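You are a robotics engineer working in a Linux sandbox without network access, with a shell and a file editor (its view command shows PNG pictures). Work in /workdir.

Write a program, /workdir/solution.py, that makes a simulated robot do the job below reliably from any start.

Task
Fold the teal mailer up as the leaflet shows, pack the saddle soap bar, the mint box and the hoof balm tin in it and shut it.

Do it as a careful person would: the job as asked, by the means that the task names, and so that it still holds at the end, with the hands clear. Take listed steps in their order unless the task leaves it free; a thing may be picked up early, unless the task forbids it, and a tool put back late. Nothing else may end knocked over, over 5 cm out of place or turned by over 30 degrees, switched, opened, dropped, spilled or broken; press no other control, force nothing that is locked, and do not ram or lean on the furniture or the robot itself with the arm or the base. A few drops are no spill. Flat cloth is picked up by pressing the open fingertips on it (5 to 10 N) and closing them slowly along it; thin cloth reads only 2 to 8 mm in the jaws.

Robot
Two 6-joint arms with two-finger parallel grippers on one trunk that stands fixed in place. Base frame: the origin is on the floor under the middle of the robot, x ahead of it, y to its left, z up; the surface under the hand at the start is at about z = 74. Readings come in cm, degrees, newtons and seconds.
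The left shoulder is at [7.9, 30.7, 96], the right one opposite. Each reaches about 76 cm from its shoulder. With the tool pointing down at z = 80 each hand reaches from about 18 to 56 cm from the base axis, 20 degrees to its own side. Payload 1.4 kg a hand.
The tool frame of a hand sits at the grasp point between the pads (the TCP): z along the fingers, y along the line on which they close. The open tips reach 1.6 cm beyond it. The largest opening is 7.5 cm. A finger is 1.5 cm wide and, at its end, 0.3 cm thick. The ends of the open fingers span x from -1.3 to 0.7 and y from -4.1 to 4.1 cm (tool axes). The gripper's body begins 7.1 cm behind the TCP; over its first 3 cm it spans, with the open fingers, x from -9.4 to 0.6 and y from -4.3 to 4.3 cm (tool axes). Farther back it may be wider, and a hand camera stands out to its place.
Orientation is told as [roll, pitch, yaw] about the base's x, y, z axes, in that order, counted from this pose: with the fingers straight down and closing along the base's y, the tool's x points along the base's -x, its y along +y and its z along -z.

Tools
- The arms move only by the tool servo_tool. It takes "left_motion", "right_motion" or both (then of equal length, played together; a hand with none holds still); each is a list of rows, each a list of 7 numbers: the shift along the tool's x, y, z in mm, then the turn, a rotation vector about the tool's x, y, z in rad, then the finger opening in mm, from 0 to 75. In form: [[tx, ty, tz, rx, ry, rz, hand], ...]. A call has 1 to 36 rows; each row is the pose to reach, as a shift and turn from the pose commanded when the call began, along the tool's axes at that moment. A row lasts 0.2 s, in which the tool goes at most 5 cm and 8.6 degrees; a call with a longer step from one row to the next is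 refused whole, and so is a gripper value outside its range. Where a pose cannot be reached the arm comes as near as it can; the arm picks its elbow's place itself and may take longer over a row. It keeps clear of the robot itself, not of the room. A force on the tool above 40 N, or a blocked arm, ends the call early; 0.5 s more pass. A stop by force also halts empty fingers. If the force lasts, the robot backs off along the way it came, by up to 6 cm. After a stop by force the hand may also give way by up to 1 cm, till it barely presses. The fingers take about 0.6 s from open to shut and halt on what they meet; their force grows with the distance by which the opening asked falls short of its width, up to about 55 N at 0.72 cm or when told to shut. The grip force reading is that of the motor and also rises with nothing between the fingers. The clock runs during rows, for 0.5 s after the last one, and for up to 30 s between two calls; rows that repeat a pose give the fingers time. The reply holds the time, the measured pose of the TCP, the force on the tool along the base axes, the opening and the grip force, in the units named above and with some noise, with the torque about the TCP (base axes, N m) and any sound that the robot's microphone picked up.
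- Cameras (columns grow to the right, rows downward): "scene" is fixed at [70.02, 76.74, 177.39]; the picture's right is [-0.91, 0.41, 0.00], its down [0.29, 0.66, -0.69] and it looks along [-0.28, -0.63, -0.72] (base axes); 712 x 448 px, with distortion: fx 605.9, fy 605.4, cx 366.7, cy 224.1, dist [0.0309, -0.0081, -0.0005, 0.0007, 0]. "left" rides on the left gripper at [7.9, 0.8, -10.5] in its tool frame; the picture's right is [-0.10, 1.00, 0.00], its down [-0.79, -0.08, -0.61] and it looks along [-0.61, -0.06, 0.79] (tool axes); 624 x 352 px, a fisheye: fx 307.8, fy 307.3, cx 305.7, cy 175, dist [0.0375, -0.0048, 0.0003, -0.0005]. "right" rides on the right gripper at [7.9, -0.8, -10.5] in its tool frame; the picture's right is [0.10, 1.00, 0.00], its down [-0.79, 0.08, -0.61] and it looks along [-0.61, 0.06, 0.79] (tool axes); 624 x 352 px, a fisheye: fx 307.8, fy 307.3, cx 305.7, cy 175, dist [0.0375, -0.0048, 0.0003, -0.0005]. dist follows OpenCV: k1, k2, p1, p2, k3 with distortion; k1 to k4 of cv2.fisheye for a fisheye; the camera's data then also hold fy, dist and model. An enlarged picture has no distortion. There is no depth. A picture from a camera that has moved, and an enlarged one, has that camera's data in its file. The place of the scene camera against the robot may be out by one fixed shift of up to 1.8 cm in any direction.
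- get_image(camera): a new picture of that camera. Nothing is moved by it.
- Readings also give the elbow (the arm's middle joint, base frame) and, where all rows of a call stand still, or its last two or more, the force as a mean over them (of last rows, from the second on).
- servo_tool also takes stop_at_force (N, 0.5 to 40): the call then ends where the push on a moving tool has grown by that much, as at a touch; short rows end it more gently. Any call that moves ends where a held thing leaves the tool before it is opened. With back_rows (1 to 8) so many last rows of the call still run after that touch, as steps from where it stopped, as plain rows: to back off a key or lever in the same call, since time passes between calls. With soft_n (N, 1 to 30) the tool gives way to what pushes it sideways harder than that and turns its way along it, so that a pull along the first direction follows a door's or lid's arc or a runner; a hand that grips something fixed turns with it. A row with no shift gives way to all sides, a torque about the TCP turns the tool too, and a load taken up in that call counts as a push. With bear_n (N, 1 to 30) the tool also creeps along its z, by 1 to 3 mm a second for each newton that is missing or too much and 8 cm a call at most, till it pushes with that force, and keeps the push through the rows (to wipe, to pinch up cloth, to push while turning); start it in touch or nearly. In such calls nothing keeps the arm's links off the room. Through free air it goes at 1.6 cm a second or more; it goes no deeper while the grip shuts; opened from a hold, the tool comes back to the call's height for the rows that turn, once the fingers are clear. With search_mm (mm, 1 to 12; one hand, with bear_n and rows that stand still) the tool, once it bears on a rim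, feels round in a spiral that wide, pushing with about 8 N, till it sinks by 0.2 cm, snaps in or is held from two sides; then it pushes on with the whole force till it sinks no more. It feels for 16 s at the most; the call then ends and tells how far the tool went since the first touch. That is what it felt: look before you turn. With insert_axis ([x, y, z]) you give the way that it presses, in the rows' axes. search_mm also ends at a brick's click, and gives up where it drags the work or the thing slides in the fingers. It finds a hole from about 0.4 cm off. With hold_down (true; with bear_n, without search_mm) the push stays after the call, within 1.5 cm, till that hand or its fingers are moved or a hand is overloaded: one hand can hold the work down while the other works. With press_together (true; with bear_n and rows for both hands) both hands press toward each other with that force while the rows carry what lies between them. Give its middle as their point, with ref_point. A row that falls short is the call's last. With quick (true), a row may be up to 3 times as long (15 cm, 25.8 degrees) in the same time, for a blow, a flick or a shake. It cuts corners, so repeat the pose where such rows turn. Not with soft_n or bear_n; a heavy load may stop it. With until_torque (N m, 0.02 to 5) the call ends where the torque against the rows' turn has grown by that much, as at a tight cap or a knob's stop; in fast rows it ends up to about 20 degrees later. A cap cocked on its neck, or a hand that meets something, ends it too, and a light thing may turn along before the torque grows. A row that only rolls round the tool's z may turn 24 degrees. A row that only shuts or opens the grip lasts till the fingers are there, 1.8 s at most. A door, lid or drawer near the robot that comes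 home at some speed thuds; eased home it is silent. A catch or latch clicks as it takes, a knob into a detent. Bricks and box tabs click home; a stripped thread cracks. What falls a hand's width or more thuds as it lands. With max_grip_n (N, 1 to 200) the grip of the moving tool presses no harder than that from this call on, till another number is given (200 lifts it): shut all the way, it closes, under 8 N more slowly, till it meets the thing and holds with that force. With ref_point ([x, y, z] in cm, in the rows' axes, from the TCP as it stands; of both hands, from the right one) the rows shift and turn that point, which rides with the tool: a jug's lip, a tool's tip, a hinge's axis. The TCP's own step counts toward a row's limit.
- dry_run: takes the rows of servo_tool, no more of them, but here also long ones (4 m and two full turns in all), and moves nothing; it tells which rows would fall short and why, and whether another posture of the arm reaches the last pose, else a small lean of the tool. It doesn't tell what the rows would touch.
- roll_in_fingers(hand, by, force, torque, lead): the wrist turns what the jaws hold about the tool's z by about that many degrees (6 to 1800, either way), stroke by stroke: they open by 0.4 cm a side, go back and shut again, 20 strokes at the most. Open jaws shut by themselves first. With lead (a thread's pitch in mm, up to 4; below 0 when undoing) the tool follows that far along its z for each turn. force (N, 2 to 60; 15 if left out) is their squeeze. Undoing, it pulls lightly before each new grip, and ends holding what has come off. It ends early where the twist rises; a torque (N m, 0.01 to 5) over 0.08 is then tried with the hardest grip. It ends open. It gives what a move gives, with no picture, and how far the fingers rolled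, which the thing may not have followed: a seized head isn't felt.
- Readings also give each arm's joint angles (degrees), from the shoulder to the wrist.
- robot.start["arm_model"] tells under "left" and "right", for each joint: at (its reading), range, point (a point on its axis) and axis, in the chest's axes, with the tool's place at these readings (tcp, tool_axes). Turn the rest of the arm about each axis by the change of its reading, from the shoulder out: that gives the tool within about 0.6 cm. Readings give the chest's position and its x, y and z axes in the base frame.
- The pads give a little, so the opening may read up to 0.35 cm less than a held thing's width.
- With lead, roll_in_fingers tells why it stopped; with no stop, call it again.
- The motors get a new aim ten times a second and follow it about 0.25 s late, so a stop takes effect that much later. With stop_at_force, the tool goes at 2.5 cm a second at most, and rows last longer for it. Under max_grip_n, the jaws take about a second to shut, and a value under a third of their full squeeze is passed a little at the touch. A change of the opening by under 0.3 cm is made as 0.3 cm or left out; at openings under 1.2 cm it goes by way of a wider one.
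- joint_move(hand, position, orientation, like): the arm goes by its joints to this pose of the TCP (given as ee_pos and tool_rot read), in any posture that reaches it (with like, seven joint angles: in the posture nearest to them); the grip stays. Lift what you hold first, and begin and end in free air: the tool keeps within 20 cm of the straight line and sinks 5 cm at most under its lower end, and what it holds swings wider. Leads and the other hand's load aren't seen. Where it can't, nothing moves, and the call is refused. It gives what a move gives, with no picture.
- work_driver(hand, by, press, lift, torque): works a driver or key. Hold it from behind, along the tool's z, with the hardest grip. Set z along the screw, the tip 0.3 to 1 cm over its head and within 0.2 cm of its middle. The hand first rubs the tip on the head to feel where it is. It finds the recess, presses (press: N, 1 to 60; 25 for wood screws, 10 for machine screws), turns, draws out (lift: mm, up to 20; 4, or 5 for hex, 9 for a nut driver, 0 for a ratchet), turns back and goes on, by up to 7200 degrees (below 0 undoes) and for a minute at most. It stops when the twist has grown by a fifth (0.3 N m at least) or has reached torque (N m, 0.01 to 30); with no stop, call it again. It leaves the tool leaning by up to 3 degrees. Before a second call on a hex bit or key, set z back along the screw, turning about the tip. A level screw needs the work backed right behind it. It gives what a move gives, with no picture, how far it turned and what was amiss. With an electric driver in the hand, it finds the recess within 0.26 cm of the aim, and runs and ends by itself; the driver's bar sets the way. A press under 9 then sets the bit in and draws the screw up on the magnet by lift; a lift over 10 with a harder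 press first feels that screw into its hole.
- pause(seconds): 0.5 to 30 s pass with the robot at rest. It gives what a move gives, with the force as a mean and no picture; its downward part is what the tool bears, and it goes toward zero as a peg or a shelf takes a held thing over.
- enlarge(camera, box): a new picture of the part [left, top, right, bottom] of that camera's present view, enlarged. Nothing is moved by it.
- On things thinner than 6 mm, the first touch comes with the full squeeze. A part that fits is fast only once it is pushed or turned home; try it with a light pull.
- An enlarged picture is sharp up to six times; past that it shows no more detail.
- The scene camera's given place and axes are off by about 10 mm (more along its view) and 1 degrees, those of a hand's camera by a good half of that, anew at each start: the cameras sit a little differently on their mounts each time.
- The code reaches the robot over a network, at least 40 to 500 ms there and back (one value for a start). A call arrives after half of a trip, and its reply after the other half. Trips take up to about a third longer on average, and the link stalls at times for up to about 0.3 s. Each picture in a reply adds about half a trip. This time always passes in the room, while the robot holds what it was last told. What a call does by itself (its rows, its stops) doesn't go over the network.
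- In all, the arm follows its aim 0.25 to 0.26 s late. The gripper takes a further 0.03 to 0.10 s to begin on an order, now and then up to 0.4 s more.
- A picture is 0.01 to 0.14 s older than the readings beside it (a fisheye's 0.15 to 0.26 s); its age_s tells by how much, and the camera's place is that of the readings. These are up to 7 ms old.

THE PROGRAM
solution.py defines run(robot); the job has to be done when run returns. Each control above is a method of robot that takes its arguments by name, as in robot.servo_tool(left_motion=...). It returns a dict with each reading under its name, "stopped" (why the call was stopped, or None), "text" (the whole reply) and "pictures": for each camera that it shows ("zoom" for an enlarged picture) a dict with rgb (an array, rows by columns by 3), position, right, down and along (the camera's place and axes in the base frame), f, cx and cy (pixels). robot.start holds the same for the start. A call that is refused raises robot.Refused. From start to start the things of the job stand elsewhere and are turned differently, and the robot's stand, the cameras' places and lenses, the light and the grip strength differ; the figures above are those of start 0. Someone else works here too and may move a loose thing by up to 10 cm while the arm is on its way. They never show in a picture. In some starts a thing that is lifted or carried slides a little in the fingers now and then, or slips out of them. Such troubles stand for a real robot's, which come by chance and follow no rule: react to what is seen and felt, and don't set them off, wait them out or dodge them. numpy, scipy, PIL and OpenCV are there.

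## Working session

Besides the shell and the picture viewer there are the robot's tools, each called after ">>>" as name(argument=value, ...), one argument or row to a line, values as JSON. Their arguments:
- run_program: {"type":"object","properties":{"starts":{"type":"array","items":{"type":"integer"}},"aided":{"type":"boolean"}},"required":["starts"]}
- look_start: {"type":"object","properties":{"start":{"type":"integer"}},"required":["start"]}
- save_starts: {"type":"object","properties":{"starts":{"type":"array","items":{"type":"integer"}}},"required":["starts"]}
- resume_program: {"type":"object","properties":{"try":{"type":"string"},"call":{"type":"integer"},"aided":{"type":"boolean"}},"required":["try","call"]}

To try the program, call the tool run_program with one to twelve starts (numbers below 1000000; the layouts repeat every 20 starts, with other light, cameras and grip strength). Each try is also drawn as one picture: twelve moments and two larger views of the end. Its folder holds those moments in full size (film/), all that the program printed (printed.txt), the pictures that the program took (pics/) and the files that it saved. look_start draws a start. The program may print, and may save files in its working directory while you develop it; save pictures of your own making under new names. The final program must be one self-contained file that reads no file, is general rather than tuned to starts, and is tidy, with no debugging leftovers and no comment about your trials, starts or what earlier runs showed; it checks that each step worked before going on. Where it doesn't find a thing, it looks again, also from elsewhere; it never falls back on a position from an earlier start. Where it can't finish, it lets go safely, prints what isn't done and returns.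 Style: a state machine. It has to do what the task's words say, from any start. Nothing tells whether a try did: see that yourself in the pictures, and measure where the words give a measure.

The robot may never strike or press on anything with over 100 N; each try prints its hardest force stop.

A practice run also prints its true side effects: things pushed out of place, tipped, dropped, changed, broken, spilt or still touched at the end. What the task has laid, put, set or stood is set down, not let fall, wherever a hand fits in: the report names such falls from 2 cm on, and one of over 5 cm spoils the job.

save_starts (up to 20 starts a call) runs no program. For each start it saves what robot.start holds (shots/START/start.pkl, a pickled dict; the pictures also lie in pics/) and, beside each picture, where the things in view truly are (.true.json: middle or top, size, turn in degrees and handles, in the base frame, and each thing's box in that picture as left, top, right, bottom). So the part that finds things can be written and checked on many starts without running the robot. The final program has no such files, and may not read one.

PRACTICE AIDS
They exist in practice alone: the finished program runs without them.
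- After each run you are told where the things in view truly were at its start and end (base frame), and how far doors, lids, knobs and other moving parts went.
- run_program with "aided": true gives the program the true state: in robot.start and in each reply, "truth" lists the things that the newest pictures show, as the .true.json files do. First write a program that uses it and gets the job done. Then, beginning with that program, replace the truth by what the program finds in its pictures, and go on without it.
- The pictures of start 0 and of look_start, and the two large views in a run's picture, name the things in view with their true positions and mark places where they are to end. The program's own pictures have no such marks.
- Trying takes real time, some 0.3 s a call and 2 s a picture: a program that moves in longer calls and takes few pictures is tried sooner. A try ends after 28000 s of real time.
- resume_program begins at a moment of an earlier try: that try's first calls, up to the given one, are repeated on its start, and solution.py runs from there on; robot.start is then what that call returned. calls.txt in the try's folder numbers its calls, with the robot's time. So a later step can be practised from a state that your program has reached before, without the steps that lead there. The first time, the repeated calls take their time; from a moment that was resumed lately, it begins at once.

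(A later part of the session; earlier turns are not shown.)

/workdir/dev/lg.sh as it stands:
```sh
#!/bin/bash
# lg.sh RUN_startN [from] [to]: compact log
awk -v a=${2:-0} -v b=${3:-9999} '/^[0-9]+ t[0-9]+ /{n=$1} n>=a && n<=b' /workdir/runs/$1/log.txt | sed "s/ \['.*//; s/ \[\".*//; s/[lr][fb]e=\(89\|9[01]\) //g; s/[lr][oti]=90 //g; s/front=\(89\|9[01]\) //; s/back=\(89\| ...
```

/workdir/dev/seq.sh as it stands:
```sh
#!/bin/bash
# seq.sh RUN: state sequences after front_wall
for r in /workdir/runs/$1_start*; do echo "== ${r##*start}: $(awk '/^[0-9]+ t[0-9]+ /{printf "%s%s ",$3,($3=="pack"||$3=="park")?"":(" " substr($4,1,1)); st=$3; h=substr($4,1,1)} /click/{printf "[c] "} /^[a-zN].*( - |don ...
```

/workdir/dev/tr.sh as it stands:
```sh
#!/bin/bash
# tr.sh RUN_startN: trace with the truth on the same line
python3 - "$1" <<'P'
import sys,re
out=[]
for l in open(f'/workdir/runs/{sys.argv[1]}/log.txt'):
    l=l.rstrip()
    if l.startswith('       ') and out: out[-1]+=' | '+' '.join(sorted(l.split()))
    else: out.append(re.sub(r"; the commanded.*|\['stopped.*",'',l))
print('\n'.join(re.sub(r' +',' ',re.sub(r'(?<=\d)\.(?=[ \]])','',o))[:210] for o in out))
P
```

```bash
cd /workdir; cp final_142.py solution.py; dev/seq.sh 143; echo; dev/lg.sh 143_start123 | grep -v "^    " | awk '/front_wall/{f=1} f' | grep -v "^[a-z]" | cut -c1-170 | head -30
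```

```text
== 116:  park park shift shift cal crease shift shift back front ears l (79,97,94) up (84) ears r (69,95,89) up (91) ears r (69,95,96) up (91) side r shift side r [c] side l shift side l lock l [c] 
== 117:  park park shift cal crease back shift front ears l (82,97,101) up (92) ears r (70,101,92) up (92) side r [c] shift side l lock l [c] 
== 122:  park shift cal crease shift back front ears l (82,96,96) up (92) ears r (70,102,92) up (92) side r look look look look look look look look look look look look <t done: the step "look" and what follows it.> 
== 123:  park shift cal crease shift back front look front ears l (79,101,89) up (91) ears r (72,-42,90) up (92) ears l (72,102,97) up (92) ears r (74,-46,96) up (92) ears r (91,-49,95) ears r (91,-52,96) <t done: the step "ears right" and what follo> 
== 127:  cal crease back front ears l (81,97,102) up (92) ears r (70,101,93) up (92) side r shift lock r [c] side l [c] 

138 t328 front_wall
 142 bend_front_wall r tip=[ 3.4 -13.2 2.8] e=[ 0.4 -0.3 -0.4] dR=[-1. -1. 0.] g=0.00
 M(37.6,-4.3,74.1,-94) lo=0 lbe=-42 front=20 back=86 rfe=0 lt=0 lfe=1 li=0 ro=0
 ! 144 stopped in row 6 (right hand): the force on the tool passed its limit at 40 N (the readings are from after the stop) []
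 144 bend_front_wall r tip=[ 3.4 -12.7 0.7] e=[0. 0. 0.] dR=[0. 0. 0.] g=0.00
 M(37.6,-4.3,74.1,-94) lo=0 front=20 lbe=-42 back=86 rfe=0 lt=0 lfe=1 li=0 ro=0
 setback: stopped in row 6 (right hand): the force on the tool passed its limit at 40 N (the readings are from after the stop)
146 t349 look
 saw a0.89 M(36.6,-4.2,-93) front=19 back=86 lid=-42 lfe=5 lbe=-46 lw=3 rfe=4 rbe=-46 rw=7 | [ 0.07 -0.06 0.08] 
149 t353 front_wall
 153 bend_front_wall l(idle) tip=[5.8 1. 0.1] e=[ 0.3 -0.8 -0.3] dR=[-1. 1. -1.] g=0.00
 153 bend_front_wall r tip=[ 3.3 -13.4 2.9] e=[ 0.3 -0.5 -0.3] dR=[-1. -1. 0.] g=0.00
 M(37.6,-4.5,74.1,-94) lo=0 lbe=-42 front=20 back=86 rfe=0 lt=0 lfe=1 li=0 ro=0
 155 bend_front_wall l(idle) tip=[5.7 1.1 0.1] e=[ 0.2 -0.7 -0.3] dR=[-1. 1. -1.] g=0.00
 155 bend_front_wall r tip=[ 3.4 -13.1 0.6] e=[ 0.4 -0.2 -0.1] dR=[-1. -1. -1.] g=0.00
 M(37.6,-4.5,74.1,-94) lo=0 lbe=-42 front=20 back=86 rfe=0 lt=0 lfe=1 li=0 ro=0
 157 bend_front_wall l(idle) tip=[5.7 1.1 0.1] e=[ 0.2 -0.7 -0.3] dR=[-1. 0. -1.] g=0.00
 157 bend_front_wall r tip=[ 2.8 -2. 3.5] e=[-0.2 -0.1 0.2] dR=[-0. 1. 0.] g=0.00
 M(37.7,-4.5,74.1,-93) front=139 lo=-0 lfe=-8 lbe=-42 back=86 rfe=-8 lt=0 ro=0 rbe=-42
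 159 bend_front_wall l(idle) tip=[5.7 1.1 0.1] e=[ 0.2 -0.7 -0.3] dR=[-1. 0. -1.] g=0.00
 159 bend_front_wall r tip=[ 3. -1.4 2.8] e=[ 0. -0.1 0.1] dR=[-0. -0. 0.] g=0.00
 M(37.7,-4.5,74.1,-93) front=148 lo=0 lfe=-28 lbe=-42 rfe=-28 back=86 lt=0 ro=0 rbe=-42
 162 bend_front_wall l(idle) tip=[5.7 1.2 0.1] e=[ 0.2 -0.6 -0.3] dR=[-1. 0. -1.] g=0.00
 162 bend_front_wall r tip=[ 2.8 -7.5 10.4] e=[-0.2 0.3 0.3] dR=[ 1. 1. -0.] g=0.00
 M(37.8,-4.6,74.1,-93) lo=0 lbe=-42 back=86 lfe=-36 front=93 lt=0 rfe=-36 li=0 ro=0
 saw a0.88 M(36.9,-4.4,-93) front=92 back=87 lid=-44 lfe=-37 lbe=-43 lt=3 li=3 rfe=-36 rbe=-42 rw=6 ro=-3 rt=3 ri=3 | [ 0.17 0.07 -0.15] 
167 t401 ears left
 saw a0.83 M(37.0,-4.7,-94) back=79 lid=-46 lfe=101 rfe=-38 rbe=-43 rw=8 rt=5 | [0.2 0.01 0.2 ] 
187 t465 back_upright
 saw a0.85 M(36.8,-4.6,-94) lid=-46 lfe=101 rfe=-37 rbe=-43 rw=6 ro=-3 rt=6 | [ 0.14 -0.02 -0.45] rt+6
```

```bash
cd /workdir; for s in 122 116; do echo == $s; dev/tr.sh 143_start$s | awk '/^[0-9]+ t[0-9]+ side/{n++} n==1' | grep -v "(idle) tip=.*g=[0-9.]*$" | grep -v "^side" | sed 's/ dR=\[[^]]*\]//; s/ l[iot]=[-0-9]*//g; s/ l[fb]e=[0-9]*//g' | cut -c1-150 | head -17; done
```

```text
== 122
225 t621 side right
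 231 raise_side r tip=[22.4 -0.5 7.5] e=[ 0 -0.5 -0.5] g=7.49 | M(39.2,-0.4,74.2,-90) back=90 front=90 rfe=96 ri=0 ro=1 rt=0
 233 raise_side r tip=[22.4 0.2 4 ] e=[0.1 0.2 0 ] g=7.49 | M(39.2,-0.4,74.2,-90) back=90 front=90 rbe=89 rfe=96 ri=0 ro=1 rt=0
 235 tilt l tip=[ 4.4 -5.4 2.1] e=[ 0.3 -0 -0.2] g=0.19 | M(39.2,0.0,74.8,-90) back=90 front=89 rfe=96 ri=0 ro=1 rt=0
 237 raise_side r tip=[17.3 -0.2 3.9] e=[-0.1 -0.2 -0 ] g=7.49 | M(39.2,0.0,74.9,-90) back=90 front=89 rbe=89 rfe=96 ri=0 ro=1 rt=0
 239 raise_side l tip=[ 4.1 -5.2 1.6] e=[ 0.1 0.2 -0.2] g=0.19 | M(39.3,-0.7,74.2,-90) back=90 front=89 rbe=89 rfe=96 ri=3 ro=7 rt=3
 241 raise_side r tip=[ 7.5 -0 13 ] e=[-0.2 -0 -0.1] g=7.49 | M(39.3,-0.7,74.2,-90) back=90 front=89 rbe=90 rfe=96 ri=7 ro=90 rt=9
 243 raise_side r tip=[ 6.7 0 12.6] e=[ 0 0 -0.2] g=7.49 | M(39.3,-0.7,74.1,-90) back=90 front=89 rbe=90 rfe=96 ri=12 ro=90 rt=21
 245 raise_side r tip=[22.1 0.6 10.5] e=[ 0.3 0.6 -0 ] g=7.49 | M(39.3,-0.7,74.2,-90) back=90 front=89 rfe=96 ri=1 ro=48 rt=7
 247 roll_side r tip=[21.9 -0.6 5.4] e=[-0.1 -0.6 -0.3] g=3.38 | M(39.3,-0.7,74.2,-90) back=90 front=89 rbe=89 rfe=96 ri=1 ro=48 rt=7
 249 roll_side r tip=[ 9.4 -0.5 7.8] e=[-0.2 -0.5 0.1] g=3.38 | M(39.3,-0.7,74.2,-90) back=90 front=89 rbe=90 rfe=96 ri=7 ro=90 rt=15
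 251 roll_side r tip=[ 8.5 -0.2 6.7] e=[ 0.1 -0.2 2.2] g=2.17 | M(39.4,-0.6,74.1,-90) back=90 front=89 rbe=104 rfe=105 ri=10 ro=91 rt=67
 255 lock_side r tip=[6.4 2 6.1] e=[-2 2 3.1] g=3.99 | M(41.2,1.1,74.2,-89) back=90 front=88 rbe=89 rfe=95 ri=21 ro=87 rt=91
 257 lock_side r tip=[10 1.7 4.9] e=[0.4 1.7 2.8] g=2.24 | M(41.3,-0.4,79.2,-89) back=90 front=88 rbe=89 rfe=89 ri=66 ro=89 rt=96
 ! 259 stopped in row 8 (right hand): the held thing left the tool
 260 lock_side r tip=[10 1.2 1.9] e=[1 1.2 0.1] g=0.68 | M(40.0,-2.9,83.3,-80) back=88 front=88 rbe=89 rfe=89 ri=101 ro=90 rt=79
 saw a0.13 M(43.1,-5.9,-69) front=66 back=107 lid=-39 tuck=5 lw=41 rfe=90 rbe=90 rw=-28 ro=91 ri=39 | [ 5.24 -6.01 2.44] front-21 back+19 lid+10 tuck+
== 116
293 t763 side right
 299 raise_side r tip=[22.5 -0.3 7.6] e=[ 0.1 -0.3 -0.4] g=7.49 | M(37.7,-6.4,74.2,-88) back=90 front=90 rbe=94 rfe=90 ri=-0 ro=0 rt=0
 301 raise_side r tip=[22.5 0.1 4 ] e=[0.1 0.1 0.1] g=7.49 | M(37.7,-6.4,74.2,-88) back=90 front=90 rbe=94 rfe=90 ri=-0 ro=0 rt=0
 303 tilt l tip=[ 4.3 -5.4 2.2] e=[ 0.1 0 -0 ] g=0.21 | M(37.7,-6.1,74.9,-89) back=90 front=90 rbe=94 rfe=90 ri=-0 ro=0 rt=0
 305 raise_side r tip=[17.3 -0.1 3.9] e=[-0.1 -0.1 -0.1] g=7.49 | M(37.7,-6.1,74.9,-89) back=90 front=90 rbe=94 rfe=90 ri=-0 ro=0 rt=0
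 307 raise_side l tip=[ 4 -5.2 1.6] e=[ 0 0.2 -0.2] g=0.21 | M(37.9,-6.7,74.2,-89) back=90 front=89 rbe=94 rfe=90 ri=3 ro=7 rt=3
 309 raise_side r tip=[ 7.5 0 13.2] e=[-0.1 0 0.1] g=7.49 | M(37.9,-6.7,74.2,-89) back=90 front=89 rbe=94 rfe=90 ri=6 ro=90 rt=7
 311 raise_side r tip=[ 6.7 -0.1 12.8] e=[-0 -0.1 -0 ] g=7.46 | M(37.9,-6.7,74.1,-89) back=90 front=89 rbe=94 rfe=90 ri=12 ro=90 rt=17
 313 raise_side r tip=[22.2 0.6 10.4] e=[ 0.3 0.6 -0.2] g=7.49 | M(37.9,-6.7,74.2,-89) back=90 front=89 rfe=90 ri=1 ro=46 rt=4
 315 roll_side r tip=[21.9 -0.2 5.5] e=[-0.1 -0.2 -0.2] g=3.35 | M(37.9,-6.7,74.2,-89) back=90 front=89 rbe=94 rfe=90 ri=1 ro=46 rt=4
 317 roll_side r tip=[ 9.3 -0.3 7.9] e=[-0.3 -0.3 0.1] g=3.35 | M(37.9,-6.7,74.2,-89) back=90 front=89 rbe=94 rfe=90 ri=8 ro=90 rt=13
 319 roll_side r tip=[ 8.3 -0 6.4] e=[-0.1 -0 2 ] g=2.34 | M(38.0,-6.7,74.1,-89) back=89 front=89 rbe=98 rfe=98 ri=11 ro=91 rt=66
 323 lock_side r tip=[7.5 1.4 5.5] e=[-0.8 1.4 2.5] g=4.03 | M(39.0,-5.8,75.4,-87) back=89 front=88 rbe=92 rfe=90 ri=37 ro=87 rt=89
 325 lock_side r tip=[11.3 1.2 4 ] e=[1.7 1.2 1.8] g=2.08 | M(39.3,-8.0,80.4,-88) back=89 front=87 rbe=90 rfe=90 ri=109 ro=90 rt=69
 327 lock_side r tip=[12.1 1.1 3.2] e=[3.1 1.1 1.3] g=1.64 | M(39.4,-9.4,81.7,-89) back=88 front=87 rbe=90 rfe=90 ri=117 ro=90 rt=62
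 saw a0.87 M(39.7,0.6,-101) front=87 back=86 lid=-50 rfe=80 rbe=88 rw=9 ro=51 rt=51 ri=65 | [ 0 -0.29 0.19]
335 t846 shift
```

```bash
cd /workdir && wc -l src/*.py && diff -r src src_142 && cmp solution.py final_142.py
```

```text
   179 src/a_base.py
   504 src/b_model.py
   161 src/c_rig.py
   532 src/d_moves.py
   207 src/e_items.py
   575 src/f_job.py
  2158 total
```

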